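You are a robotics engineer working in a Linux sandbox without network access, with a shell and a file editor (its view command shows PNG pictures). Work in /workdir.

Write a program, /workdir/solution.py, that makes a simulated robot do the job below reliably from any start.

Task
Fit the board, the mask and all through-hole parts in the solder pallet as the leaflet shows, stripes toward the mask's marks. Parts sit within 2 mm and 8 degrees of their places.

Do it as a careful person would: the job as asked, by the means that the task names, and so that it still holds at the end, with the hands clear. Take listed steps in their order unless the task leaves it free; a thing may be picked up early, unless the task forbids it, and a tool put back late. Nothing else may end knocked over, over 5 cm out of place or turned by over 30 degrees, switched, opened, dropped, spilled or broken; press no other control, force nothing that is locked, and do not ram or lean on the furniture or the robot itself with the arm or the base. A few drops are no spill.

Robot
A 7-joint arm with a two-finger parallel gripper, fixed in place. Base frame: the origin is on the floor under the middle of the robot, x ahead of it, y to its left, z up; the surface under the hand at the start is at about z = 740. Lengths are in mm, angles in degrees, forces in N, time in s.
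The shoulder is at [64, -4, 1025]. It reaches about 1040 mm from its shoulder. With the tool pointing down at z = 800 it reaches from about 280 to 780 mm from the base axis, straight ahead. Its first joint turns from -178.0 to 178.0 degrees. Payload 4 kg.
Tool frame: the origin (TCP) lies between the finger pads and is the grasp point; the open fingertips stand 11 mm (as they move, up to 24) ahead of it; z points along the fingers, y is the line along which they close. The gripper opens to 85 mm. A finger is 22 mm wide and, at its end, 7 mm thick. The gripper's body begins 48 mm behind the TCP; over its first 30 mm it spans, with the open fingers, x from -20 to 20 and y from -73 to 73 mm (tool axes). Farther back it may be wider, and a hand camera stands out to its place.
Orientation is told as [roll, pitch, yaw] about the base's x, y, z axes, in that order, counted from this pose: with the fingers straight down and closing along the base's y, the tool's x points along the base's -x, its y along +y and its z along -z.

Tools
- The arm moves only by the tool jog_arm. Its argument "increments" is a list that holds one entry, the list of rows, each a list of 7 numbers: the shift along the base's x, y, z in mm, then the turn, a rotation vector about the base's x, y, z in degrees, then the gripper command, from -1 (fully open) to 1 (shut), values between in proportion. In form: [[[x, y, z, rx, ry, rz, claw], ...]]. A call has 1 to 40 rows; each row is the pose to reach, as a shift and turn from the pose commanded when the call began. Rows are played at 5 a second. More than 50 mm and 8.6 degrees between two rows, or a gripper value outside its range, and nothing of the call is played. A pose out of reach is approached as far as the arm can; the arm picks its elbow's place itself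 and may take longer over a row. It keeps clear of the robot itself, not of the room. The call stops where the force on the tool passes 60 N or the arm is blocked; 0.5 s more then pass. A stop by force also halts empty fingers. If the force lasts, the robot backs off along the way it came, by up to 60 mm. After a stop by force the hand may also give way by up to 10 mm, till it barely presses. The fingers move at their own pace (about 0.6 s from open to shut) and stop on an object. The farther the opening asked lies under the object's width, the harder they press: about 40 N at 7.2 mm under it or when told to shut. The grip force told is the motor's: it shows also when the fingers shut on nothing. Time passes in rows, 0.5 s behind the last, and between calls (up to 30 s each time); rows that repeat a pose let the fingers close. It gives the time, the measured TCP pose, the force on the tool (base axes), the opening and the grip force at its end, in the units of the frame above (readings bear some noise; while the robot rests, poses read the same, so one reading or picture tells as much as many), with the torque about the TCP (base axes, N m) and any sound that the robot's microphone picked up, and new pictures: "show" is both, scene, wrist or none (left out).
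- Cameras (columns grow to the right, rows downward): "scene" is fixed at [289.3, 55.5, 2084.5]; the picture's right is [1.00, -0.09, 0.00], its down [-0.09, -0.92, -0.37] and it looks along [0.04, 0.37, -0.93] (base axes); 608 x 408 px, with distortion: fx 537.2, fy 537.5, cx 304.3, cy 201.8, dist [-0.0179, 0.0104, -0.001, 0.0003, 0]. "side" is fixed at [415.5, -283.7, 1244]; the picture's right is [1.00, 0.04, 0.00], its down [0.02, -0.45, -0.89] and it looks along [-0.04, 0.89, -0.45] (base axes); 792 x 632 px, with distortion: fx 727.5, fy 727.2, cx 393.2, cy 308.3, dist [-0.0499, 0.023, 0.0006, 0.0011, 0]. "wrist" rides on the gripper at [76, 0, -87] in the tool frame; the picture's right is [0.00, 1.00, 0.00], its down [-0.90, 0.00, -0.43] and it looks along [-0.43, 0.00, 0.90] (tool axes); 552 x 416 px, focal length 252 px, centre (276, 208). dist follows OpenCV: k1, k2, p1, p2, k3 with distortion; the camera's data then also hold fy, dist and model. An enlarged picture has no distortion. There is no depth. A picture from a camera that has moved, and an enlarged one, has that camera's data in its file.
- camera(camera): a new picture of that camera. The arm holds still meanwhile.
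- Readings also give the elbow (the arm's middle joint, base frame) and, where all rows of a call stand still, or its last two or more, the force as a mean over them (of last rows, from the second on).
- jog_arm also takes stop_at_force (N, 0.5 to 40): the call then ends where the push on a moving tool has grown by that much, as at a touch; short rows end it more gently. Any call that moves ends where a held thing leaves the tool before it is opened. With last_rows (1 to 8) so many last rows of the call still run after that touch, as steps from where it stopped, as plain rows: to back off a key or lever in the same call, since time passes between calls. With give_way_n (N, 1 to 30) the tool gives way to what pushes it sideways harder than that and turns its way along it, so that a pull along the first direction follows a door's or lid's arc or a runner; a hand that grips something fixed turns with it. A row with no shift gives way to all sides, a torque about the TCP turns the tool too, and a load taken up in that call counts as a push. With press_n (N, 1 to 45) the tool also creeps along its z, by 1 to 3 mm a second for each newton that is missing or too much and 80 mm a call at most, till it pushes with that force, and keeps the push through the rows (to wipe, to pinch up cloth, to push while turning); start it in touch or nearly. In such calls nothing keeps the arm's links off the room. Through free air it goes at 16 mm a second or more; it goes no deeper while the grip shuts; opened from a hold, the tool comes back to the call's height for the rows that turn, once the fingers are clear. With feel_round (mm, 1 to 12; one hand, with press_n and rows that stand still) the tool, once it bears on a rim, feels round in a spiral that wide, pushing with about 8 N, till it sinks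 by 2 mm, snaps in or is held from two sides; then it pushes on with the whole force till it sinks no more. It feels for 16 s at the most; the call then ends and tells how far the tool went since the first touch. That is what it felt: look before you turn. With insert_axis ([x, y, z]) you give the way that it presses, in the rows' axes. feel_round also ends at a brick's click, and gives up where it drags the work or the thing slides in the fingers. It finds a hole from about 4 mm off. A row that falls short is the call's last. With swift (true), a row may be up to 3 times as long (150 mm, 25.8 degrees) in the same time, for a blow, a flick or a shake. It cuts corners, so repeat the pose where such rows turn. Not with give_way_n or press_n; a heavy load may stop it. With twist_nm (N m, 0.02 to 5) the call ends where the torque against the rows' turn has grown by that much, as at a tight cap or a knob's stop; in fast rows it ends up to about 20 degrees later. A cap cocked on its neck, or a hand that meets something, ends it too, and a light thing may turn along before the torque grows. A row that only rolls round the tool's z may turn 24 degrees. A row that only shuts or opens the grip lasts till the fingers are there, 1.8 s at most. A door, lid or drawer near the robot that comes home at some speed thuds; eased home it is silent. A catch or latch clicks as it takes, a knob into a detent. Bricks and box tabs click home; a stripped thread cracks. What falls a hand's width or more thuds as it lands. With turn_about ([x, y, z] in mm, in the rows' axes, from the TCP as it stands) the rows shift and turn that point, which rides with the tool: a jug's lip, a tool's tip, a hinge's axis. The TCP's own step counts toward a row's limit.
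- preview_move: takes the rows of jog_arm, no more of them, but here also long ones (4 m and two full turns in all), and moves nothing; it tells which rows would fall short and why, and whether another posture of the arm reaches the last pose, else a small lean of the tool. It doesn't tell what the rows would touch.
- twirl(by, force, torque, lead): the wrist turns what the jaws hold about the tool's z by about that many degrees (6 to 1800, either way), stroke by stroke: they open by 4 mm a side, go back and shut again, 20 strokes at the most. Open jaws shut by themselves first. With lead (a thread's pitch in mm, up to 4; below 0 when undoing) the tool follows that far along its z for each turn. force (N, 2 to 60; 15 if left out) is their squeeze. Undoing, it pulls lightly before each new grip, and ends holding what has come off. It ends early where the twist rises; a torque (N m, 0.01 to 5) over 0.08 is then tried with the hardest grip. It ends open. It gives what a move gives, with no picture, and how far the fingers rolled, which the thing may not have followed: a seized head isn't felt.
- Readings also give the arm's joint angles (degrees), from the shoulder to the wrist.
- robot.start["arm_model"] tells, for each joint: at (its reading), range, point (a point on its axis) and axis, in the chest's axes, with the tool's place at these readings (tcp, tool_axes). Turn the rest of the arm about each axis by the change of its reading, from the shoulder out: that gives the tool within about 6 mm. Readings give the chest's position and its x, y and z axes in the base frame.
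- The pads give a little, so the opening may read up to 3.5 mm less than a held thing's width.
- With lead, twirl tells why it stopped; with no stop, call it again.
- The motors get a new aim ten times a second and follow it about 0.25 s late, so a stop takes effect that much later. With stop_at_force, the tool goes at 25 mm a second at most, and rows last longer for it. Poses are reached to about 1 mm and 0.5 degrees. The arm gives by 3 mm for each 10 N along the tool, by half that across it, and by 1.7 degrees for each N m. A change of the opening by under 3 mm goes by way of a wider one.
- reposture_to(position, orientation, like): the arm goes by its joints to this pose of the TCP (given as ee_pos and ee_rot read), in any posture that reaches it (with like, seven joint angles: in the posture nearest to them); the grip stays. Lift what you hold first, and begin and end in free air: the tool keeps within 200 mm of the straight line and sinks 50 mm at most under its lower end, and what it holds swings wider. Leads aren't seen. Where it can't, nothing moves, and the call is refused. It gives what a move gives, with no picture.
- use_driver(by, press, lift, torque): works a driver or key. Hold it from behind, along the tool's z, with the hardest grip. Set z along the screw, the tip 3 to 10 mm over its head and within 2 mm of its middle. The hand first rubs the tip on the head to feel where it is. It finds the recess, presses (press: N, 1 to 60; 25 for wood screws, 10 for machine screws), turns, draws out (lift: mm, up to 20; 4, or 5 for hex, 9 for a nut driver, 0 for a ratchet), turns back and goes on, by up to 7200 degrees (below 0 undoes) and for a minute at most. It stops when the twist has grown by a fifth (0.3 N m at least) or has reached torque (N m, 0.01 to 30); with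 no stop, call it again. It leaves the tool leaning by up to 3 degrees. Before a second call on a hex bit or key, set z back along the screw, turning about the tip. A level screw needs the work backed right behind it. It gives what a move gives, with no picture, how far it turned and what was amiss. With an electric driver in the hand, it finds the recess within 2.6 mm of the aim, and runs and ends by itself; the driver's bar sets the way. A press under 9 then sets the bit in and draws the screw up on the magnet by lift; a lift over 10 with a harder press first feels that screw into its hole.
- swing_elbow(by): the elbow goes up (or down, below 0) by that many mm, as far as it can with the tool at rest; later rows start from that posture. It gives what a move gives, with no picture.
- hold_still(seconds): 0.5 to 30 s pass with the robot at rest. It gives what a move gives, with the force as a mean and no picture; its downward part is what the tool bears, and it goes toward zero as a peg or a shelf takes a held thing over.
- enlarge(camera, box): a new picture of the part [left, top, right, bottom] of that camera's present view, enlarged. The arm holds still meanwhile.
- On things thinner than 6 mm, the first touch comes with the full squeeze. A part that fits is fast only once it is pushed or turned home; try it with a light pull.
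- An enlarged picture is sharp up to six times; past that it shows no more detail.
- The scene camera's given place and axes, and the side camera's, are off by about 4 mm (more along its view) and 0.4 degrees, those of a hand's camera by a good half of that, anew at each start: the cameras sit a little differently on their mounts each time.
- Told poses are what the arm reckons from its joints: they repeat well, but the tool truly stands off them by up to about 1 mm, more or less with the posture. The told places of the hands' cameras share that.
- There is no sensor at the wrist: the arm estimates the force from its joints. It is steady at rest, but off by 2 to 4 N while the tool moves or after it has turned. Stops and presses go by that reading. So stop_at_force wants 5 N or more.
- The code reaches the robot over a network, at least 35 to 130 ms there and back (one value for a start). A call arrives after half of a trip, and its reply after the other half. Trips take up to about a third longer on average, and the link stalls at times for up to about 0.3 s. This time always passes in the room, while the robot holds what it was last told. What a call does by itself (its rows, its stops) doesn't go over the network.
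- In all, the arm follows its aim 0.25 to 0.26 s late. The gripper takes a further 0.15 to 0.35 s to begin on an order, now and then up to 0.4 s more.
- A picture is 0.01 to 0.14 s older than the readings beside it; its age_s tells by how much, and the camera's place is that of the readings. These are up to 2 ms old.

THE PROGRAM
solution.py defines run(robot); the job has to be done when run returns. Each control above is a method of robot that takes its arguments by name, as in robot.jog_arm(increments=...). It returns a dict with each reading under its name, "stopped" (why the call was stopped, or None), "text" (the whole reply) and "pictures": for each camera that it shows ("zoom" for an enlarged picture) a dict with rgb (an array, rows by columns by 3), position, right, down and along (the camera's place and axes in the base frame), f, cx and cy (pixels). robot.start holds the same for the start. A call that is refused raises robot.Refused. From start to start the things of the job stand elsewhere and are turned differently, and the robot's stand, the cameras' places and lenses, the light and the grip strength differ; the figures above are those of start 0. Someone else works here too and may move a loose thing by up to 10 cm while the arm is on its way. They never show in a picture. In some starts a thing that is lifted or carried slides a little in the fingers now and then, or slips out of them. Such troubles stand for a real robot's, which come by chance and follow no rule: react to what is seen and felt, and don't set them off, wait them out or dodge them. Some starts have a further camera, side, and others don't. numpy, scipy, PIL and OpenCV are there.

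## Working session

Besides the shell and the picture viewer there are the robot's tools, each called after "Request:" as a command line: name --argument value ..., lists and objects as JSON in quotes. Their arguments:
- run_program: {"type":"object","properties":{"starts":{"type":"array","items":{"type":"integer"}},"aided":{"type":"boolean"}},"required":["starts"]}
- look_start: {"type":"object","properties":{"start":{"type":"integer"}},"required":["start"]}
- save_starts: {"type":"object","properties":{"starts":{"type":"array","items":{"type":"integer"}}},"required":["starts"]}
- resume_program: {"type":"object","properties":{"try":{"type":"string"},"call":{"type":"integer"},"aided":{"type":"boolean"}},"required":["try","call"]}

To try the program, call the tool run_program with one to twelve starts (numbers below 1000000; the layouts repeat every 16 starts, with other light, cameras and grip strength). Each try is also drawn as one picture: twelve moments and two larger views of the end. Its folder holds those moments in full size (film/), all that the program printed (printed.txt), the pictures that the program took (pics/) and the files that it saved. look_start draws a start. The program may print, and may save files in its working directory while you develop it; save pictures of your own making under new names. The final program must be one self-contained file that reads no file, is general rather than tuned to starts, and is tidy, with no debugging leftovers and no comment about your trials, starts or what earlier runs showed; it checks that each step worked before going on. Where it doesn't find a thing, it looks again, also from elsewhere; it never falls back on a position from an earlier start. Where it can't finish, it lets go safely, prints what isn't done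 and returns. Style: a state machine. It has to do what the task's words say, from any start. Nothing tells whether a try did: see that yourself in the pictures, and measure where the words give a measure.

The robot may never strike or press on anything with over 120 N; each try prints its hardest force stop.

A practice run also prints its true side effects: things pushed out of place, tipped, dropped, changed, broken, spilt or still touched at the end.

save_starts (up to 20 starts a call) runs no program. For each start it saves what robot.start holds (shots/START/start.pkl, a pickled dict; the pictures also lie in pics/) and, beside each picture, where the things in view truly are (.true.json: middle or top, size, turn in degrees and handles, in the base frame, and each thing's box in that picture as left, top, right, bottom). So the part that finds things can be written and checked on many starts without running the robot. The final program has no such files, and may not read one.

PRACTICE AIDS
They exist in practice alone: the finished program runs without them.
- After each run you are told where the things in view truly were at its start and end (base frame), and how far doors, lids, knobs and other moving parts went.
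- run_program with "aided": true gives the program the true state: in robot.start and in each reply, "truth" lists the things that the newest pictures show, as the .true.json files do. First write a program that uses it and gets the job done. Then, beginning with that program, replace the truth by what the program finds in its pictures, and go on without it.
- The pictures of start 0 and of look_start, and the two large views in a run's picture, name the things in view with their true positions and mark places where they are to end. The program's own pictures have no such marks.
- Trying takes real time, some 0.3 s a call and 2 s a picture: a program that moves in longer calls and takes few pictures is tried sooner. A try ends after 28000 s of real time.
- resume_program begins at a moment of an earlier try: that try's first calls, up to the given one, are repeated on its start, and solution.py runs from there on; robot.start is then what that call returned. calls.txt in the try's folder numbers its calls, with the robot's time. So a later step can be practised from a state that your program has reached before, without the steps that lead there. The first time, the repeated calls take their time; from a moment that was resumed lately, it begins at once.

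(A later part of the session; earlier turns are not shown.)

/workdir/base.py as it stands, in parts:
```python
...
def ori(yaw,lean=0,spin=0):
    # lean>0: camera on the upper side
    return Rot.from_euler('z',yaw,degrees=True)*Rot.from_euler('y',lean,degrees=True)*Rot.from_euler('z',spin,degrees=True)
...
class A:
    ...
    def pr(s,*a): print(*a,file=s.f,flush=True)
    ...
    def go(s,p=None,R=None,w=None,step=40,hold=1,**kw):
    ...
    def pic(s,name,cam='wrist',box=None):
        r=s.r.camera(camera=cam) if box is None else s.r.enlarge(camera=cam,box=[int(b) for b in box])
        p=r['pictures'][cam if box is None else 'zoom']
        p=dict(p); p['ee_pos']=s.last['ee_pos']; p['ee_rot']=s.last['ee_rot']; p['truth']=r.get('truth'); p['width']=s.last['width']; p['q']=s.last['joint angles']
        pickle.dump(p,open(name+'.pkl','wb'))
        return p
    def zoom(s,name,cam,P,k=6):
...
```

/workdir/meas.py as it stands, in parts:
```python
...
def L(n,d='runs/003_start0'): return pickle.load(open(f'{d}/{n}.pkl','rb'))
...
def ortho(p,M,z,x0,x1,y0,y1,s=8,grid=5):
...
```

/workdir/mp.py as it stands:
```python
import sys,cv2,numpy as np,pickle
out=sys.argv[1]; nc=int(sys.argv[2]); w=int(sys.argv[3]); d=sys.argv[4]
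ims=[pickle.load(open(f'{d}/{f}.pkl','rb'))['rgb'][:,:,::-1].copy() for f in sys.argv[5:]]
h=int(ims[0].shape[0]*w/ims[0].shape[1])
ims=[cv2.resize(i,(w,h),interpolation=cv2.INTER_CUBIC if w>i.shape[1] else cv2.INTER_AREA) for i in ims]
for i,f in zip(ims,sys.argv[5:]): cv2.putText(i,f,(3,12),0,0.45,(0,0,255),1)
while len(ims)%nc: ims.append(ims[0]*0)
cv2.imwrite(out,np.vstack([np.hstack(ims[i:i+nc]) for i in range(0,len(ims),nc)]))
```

View /workdir/v/b.png

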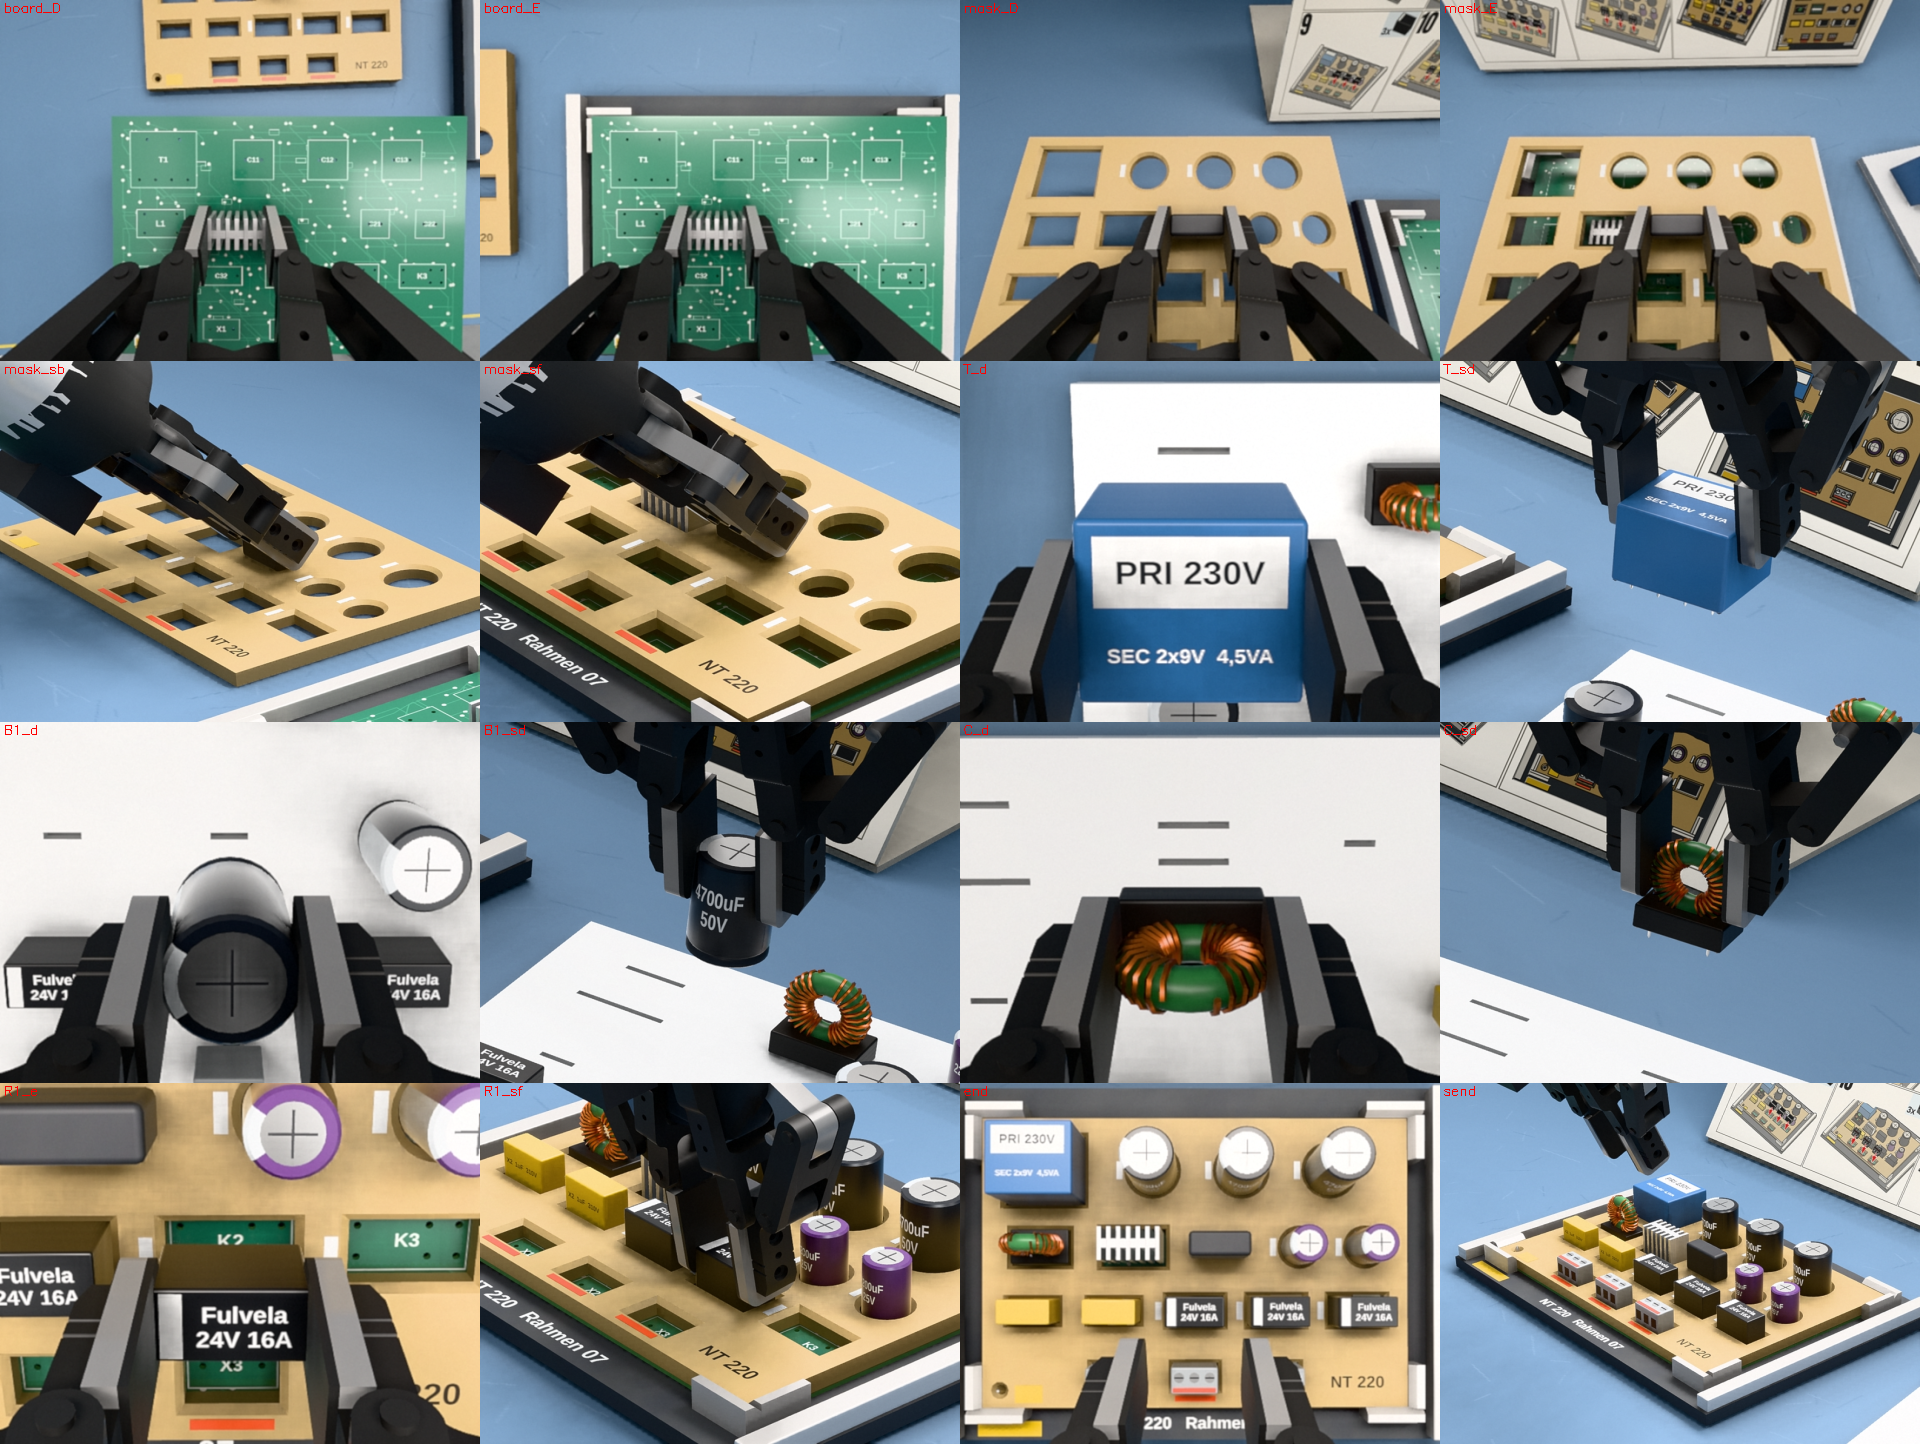

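```bash
cd /workdir; grep stopped runs/004_start0/log.txt | cut -c1-500; cat runs/004_start0/printed.txt | tail -5; grep -E "^rel (60|65|2) " runs/004_start0/log.txt | cut -c1-60 | paste - -; python3 mp.py v/b.png 4 480 runs/004_start0 mask_b mask_c mask_e mask_f board_b board_c board_e board_f P0_b P0_e Y1_b Y1_e X1_b X1_e C_e C_E
```

```text
rel -35 [ -0.6   0.  -25.6] F [-1.0, -2.2, -1.3] [-0.18, 0.03, 0.28] w 30.0 39.5 77.2 stopped in row 17: the force on the tool changed by as much as was asked; the commanded pose now lies on the row's line, as far along as the tool got {}
rel -21 [  0.   -0.3 -16.2] F [0.1, 0.5, 1.5] [-0.07, -0.01, 0.17] w 18.0 40.0 289.6 stopped in row 12: the force on the tool changed by as much as was asked; the commanded pose now lies on the row's line, as far along as the tool got {}
rel 2 [ 0.4 -0.4  1.3] F [-1.5, -2.3, -4.5] [0.75, -0.08, 0.	rel 60 [-0.2 -0.9 55.5] F [-1.6, -0.3, 0.4] [0.35, -0.35, -0
rel 2 [0.2 0.1 0.1] F [-2.9, -0.7, -2.1] [0.21, -0.35, -0.22	rel 60 [-0.5 -0.2 59. ] F [0.9, -0.9, -0.4] [0.17, 0.4, 0.02
rel 2 [-0.5 -0.4  0.2] F [-1.1, 0.5, -2.7] [-0.21, -0.01, 0.	rel 60 [-0.2 -0.2 54.4] F [2.5, 0.3, 1.0] [-0.13, 0.54, 0.0]
rel 2 [-0.6 -0.3  1.4] F [1.5, 0.2, -0.2] [-0.33, 0.43, -0.0	rel 65 [-0.2 -0.3 60.3] F [1.2, 0.8, -3.1] [0.23, -0.1, -0.1
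rel 2 [-0.5 -0.3  2.2] F [-1.4, 1.0, -4.4] [0.15, -0.39, -0.	rel 65 [-0.2 -1.  60.5] F [0.0, -0.2, -1.6] [0.22, 0.09, -0.
rel 2 [-0.3  0.   1.5] F [-0.2, -0.6, -1.5] [0.12, -0.18, -0	rel 65 [-0.1 -1.  60.5] F [-1.5, 2.5, 0.7] [-0.32, -0.01, -0
rel 2 [0.1 0.1 2.2] F [-1.1, 1.9, -0.3] [-0.36, -0.08, -0.21	rel 65 [-0.4 -0.7 61.2] F [0.7, -0.3, -1.2] [0.19, 0.01, 0.1
rel 2 [-0.2  0.1  2.2] F [1.0, 0.9, -1.5] [0.07, 0.17, -0.08	rel 65 [ 0.3 -0.3 64.8] F [-1.9, 0.5, -3.2] [0.12, -0.27, -0
rel 2 [-0.1  0.   2.2] F [-0.3, -0.1, -3.3] [0.3, -0.02, -0.	rel 65 [-0.3 -1.1 60.2] F [0.7, 1.2, -2.1] [-0.13, 0.3, 0.18
rel 2 [-0.1 -0.3  2.4] F [-0.2, 1.5, -3.4] [-0.21, -0.13, -0	rel 65 [-0.2 -0.4 60.2] F [1.7, -1.0, -2.8] [0.02, 0.35, -0.
rel 2 [ 0.5 -0.2  2.3] F [-0.2, -1.9, -2.7] [0.3, 0.11, -0.2	rel 65 [-0.4 -0.3 60.4] F [-0.5, -1.1, -2.1] [0.19, -0.45, 0
rel 2 [0.9 0.  1.6] F [-1.1, -0.5, -1.2] [0.06, -0.51, -0.06	rel 65 [ 0.1 -0.5 59.6] F [0.3, -0.6, -2.5] [-0.14, 0.05, -0
rel 2 [-0.5  0.9  2. ] F [-1.1, 0.0, -2.5] [0.02, -0.24, -0.	rel 65 [-1.  -0.5 59.7] F [1.8, 0.5, -1.0] [-0.28, 0.33, -0.
rel 2 [-0.2 -0.3  2.2] F [-0.3, 0.8, -1.8] [-0.18, -0.28, -0	rel 65 [-1.8  0.5 61. ] F [-2.0, 2.0, -1.5] [-0.36, -0.22, -
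rel 2 [-0.2 -0.3  2. ] F [-1.9, 0.6, -1.4] [-0.09, -0.14, -0	rel 65 [-0.3 -0.8 61.1] F [-0.5, 0.8, -2.8] [0.02, -0.1, -0.
rel 2 [ 0.1 -0.2  2.2] F [-1.0, 1.7, -2.2] [-0.14, -0.34, -0	rel 65 [ 0.  -0.8 60.7] F [0.1, -1.8, -3.3] [0.03, -0.09, -0
rel 2 [ 0.  -0.1  2.3] F [-0.7, -0.9, -0.9] [0.08, 0.05, -0.	rel 65 [-0.2 -0.1 62.2] F [-0.3, 1.8, -1.3] [-0.27, 0.01, -0
```

View /workdir/v/b.png

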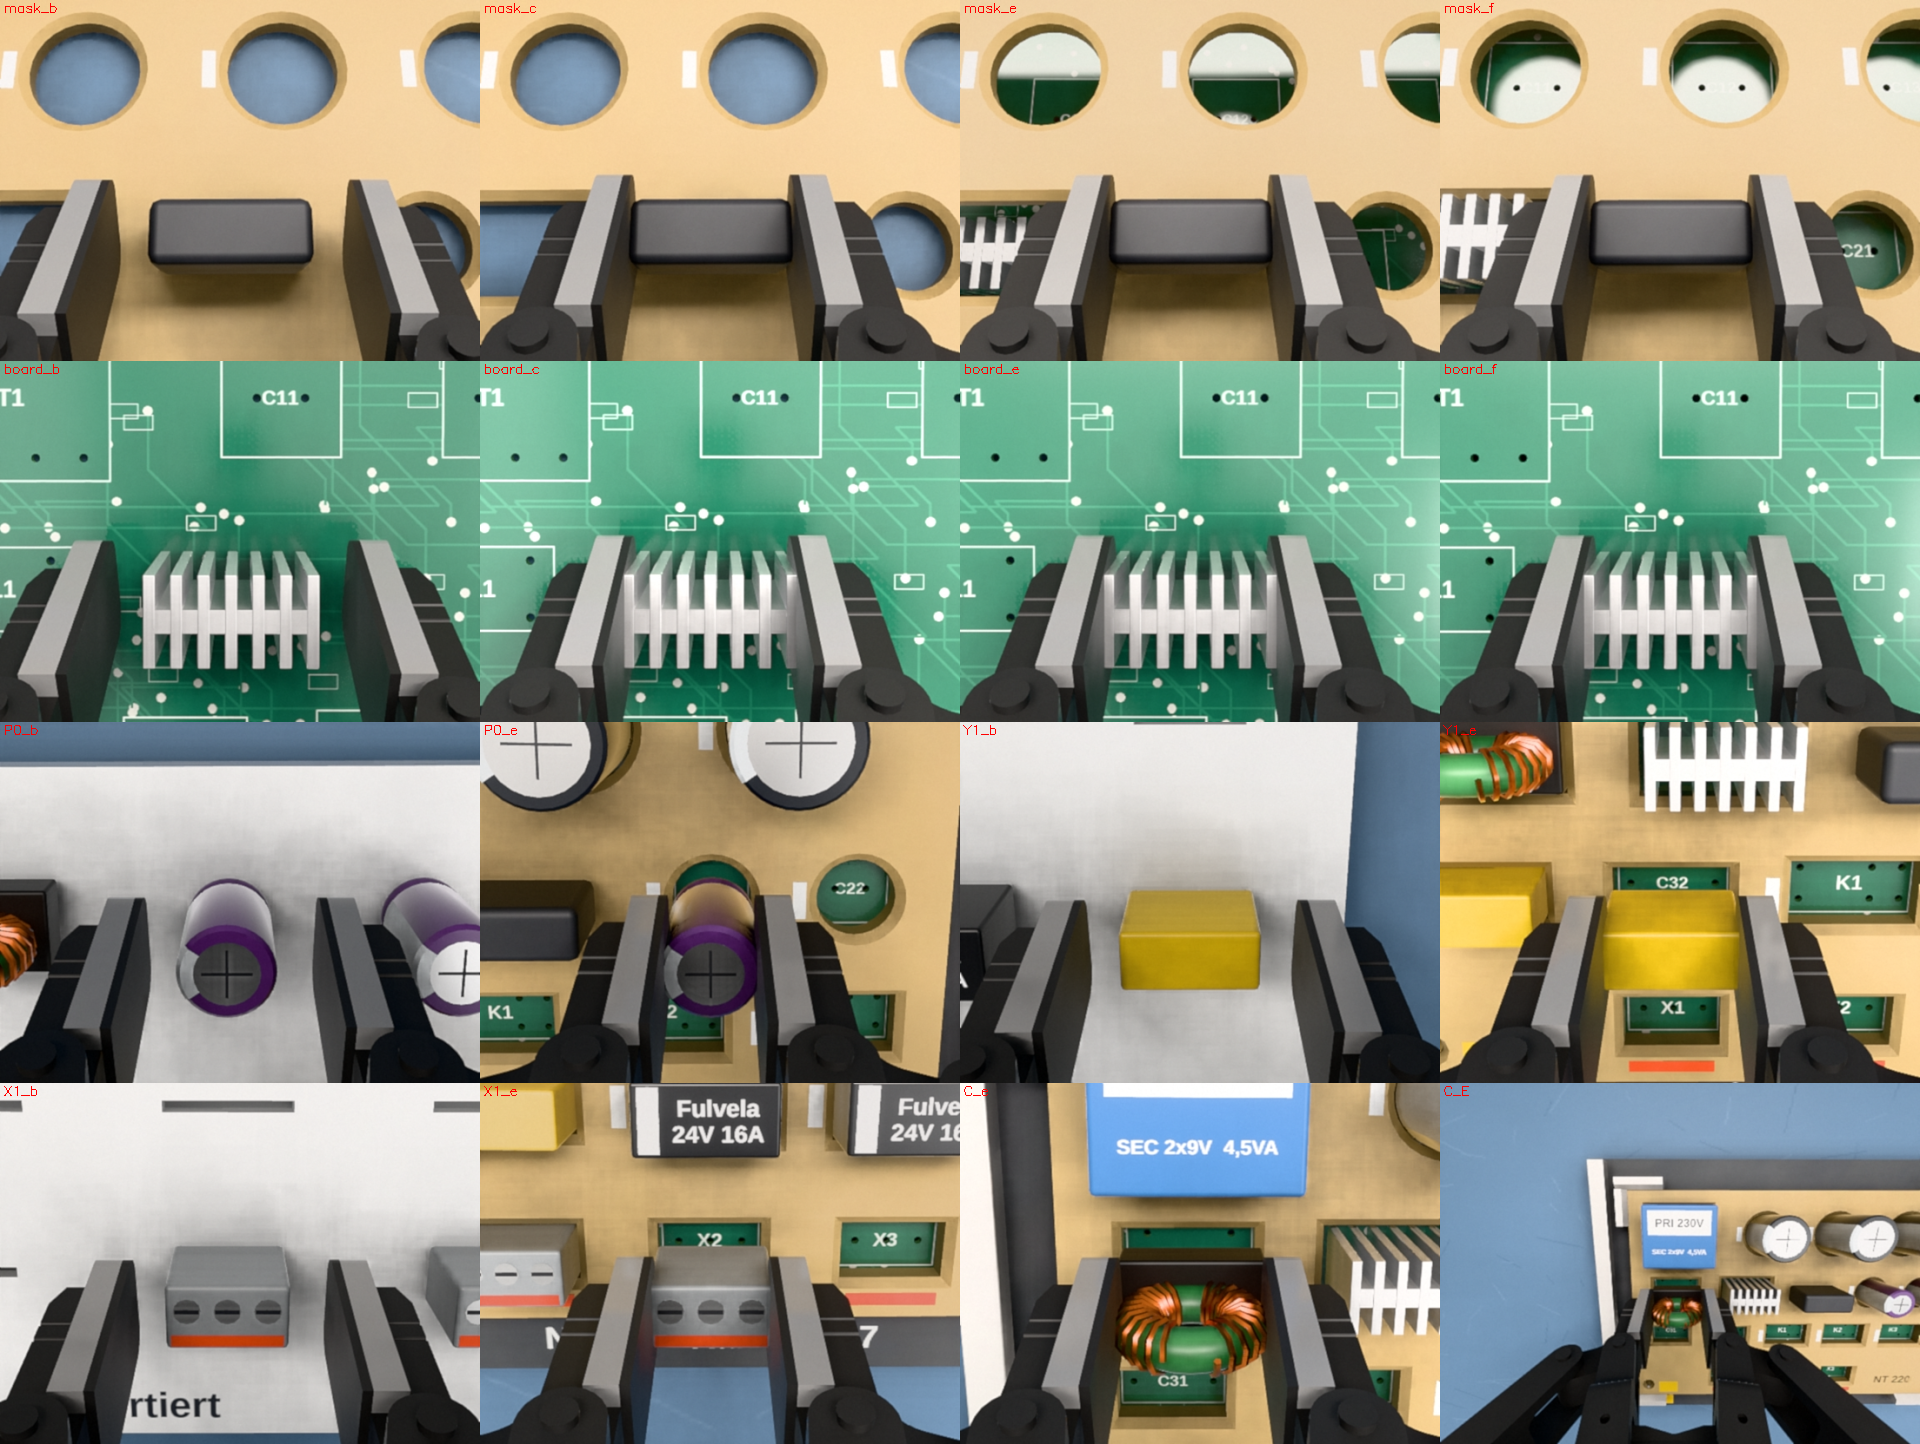

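```bash
cd /workdir; cat base.py > solution.py; cat >> solution.py <<'E'
def run(robot):
    a=A(robot)
    a.pic('scene','scene',[0,0,608,408])
    l=a.last=robot.reposture_to(position=[400,250,960],orientation=[0,0,-90],like=[40,30,0,90,0,60,0]); a.pr(l['text'])
    c=robot.start['pictures']['side']['position']; p=np.array([420,200,960.]); d=c-p
    R=ori(np.degrees(np.arctan2(d[1],d[0])),-np.degrees(np.arcsin(d[2]/np.linalg.norm(d))))
    for w in (85,45,25):
        a.go(p,R,w=w,hold=5); a.zoom(f'f{w}','side',p+R.apply([0,0,35]),3)
    a.go(p,R*Rot.from_euler('z',-90,degrees=True),hold=5); a.zoom('g','side',p+R.apply([0,0,90]),1.7)
    a.pr(a.last.keys())
E
```

```text
(no output)
```

Request:
run_program --starts '[0]' --aided true

```text
start 0: the program ran to its end; ended at 16 s after 10 calls; force stops 0; side effects: none; picture: runs/005_start0/film.png
truly, at the start (base frame, mm): black solder pallet middle [341.0, 608.0, 751.0], turned -47.0 degrees; green power board middle [36.0, 730.0, 754.0], turned -49.0 degrees; beige placing mask middle [178.0, 859.0, 754.0], turned -47.0 degrees; blue transformer middle [533.0, 482.0, 762.0], turned -35.0 degrees; large black capacitor middle [502.0, 438.0, 765.0], turned -35.0 degrees; large black capacitor middle [546.0, 407.0, 765.0], turned -35.0 degrees; large black capacitor middle [590.0, 376.0, 765.0], turned -35.0 degrees; purple capacitor middle [631.0, 414.0, 761.0], turned -35.0 degrees; purple capacitor middle [666.0, 390.0, 761.0], turned -35.0 degrees; upright ring choke middle [588.0, 443.0, 764.0], turned -35.0 degrees; yellow film capacitor middle [633.0, 347.0, 758.0], turned -35.0 degrees; yellow film capacitor middle [609.0, 312.0, 758.0], turned -35.0 degrees; black power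 relay middle [478.0, 404.0, 758.0], turned -35.0 degrees; black power relay middle [522.0, 373.0, 758.0], turned -35.0 degrees; black power relay middle [566.0, 342.0, 758.0], turned -35.0 degrees; grey screw terminal middle [455.0, 371.0, 757.0], turned -35.0 degrees
truly, at the end (base frame, mm): black solder pallet middle [341.0, 608.0, 751.0], turned -47.0 degrees; green power board middle [36.0, 730.0, 754.0], turned -49.0 degrees; beige placing mask middle [178.0, 859.0, 754.0], turned -47.0 degrees; blue transformer middle [533.0, 482.0, 762.0], turned -35.0 degrees; large black capacitor middle [502.0, 438.0, 765.0], turned -35.0 degrees; large black capacitor middle [546.0, 407.0, 765.0], turned -35.0 degrees; large black capacitor middle [590.0, 376.0, 765.0], turned -35.0 degrees; purple capacitor middle [631.0, 414.0, 761.0], turned -35.0 degrees; purple capacitor middle [666.0, 390.0, 761.0], turned -35.0 degrees; upright ring choke middle [588.0, 443.0, 764.0], turned -35.0 degrees; yellow film capacitor middle [633.0, 347.0, 758.0], turned -35.0 degrees; yellow film capacitor middle [609.0, 312.0, 758.0], turned -35.0 degrees; black power relay middle [478.0, 404.0, 758.0], turned -35.0 degrees; black power relay middle [522.0, 373.0, 758.0], turned -35.0 degrees; black power relay middle [566.0, 342.0, 758.0], turned -35.0 degrees; grey screw terminal middle [455.0, 371.0, 757.0], turned -35.0 degrees
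```

```bash
cd /workdir; cat runs/005_start0/log.txt; cat > m6.py <<'E'
from meas import *
R0=np.diag([-1.,1,-1]); ims=[]
for n in ['f85','f45','f25','g']:
    p=L(n,'runs/005_start0'); R=Rot.from_euler('xyz',p['ee_rot'],degrees=True).as_matrix()@R0
    M=np.eye(4); M[:3,3]=p['ee_pos']
    M[:3,:3]=np.c_[R[:,1],-R[:,2],-R[:,0]] if n!='g' else np.c_[R[:,0],-R[:,2],R[:,1]]
    ims.append(ortho(p,M,0,-80,80,-35,85,s=5) if n!='g' else ortho(p,M,0,-160,160,-35,205,s=2.5,grid=20))
ims=[(255*(i/255.)**.55).astype(np.uint8) for i in ims]
cv2.imwrite('v/a.png',np.vstack([np.hstack(ims[:2]),np.hstack(ims[2:])]))
E
python3 m6.py
```

```text
t: 5.4
ee_pos: [400.4, 249.8, 959.8]
ee_rot: [0.0, -0.2, -89.9]
force: [-1.3, -2.3, -1.3]
torque: [0.71, 0.18, 0.17]
width: 85.2
grip_force: 0.0
joint angles: [10.2, 24.9, -37.0, 97.1, 16.6, 63.7, 38.0]
elbow: [232.0, 24.0, 1408.0]
chest position: [0.1, 0.0, 1024.8]
chest axes: [[1.0, 0.0, 0.0], [0.0, 1.0, 0.0], [0.0, 0.0, 1.0]]
go [420. 200. 960.] reach 547 err [-0.2  0.7  0.2] [ 0.22  0.08 -0.02] F [1.3, 0.0, -2.5] w 85.2 0.0 t 7.8 None [ 28  36 -27  84  32  90  27]
go [420. 200. 960.] reach 547 err [-0.5 -0.4  0.1] [ 0.22  0.08 -0.02] F [1.4, -0.7, -2.1] w 45.1 0.1 t 9.6 None [ 28  36 -27  84  32  90  27]
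go [420. 200. 960.] reach 547 err [ 0.6 -0.3 -0.2] [-0.38 -0.17 -0.07] F [0.0, -1.6, -1.6] w 25.2 0.0 t 11.4 None [ 29  36 -27  84  33  90  27]
go [420. 200. 960.] reach 547 err [-0.4 -0.1  0.6] [ 0.01 -0.3  -0.07] F [1.0, -0.7, -3.8] w 25.2 0.0 t 15.5 None [ 42  33  -5  85  23  85 -54]
dict_keys(['stopped', 'text', 't', 'ee_pos', 'ee_rot', 'force', 'mean force', 'torque', 'width', 'grip_force', 'joint angles', 'elbow', "joints allow a turn about the tool's z of", 'chest position', 'chest axes', 'truth', 'pictures'])
```

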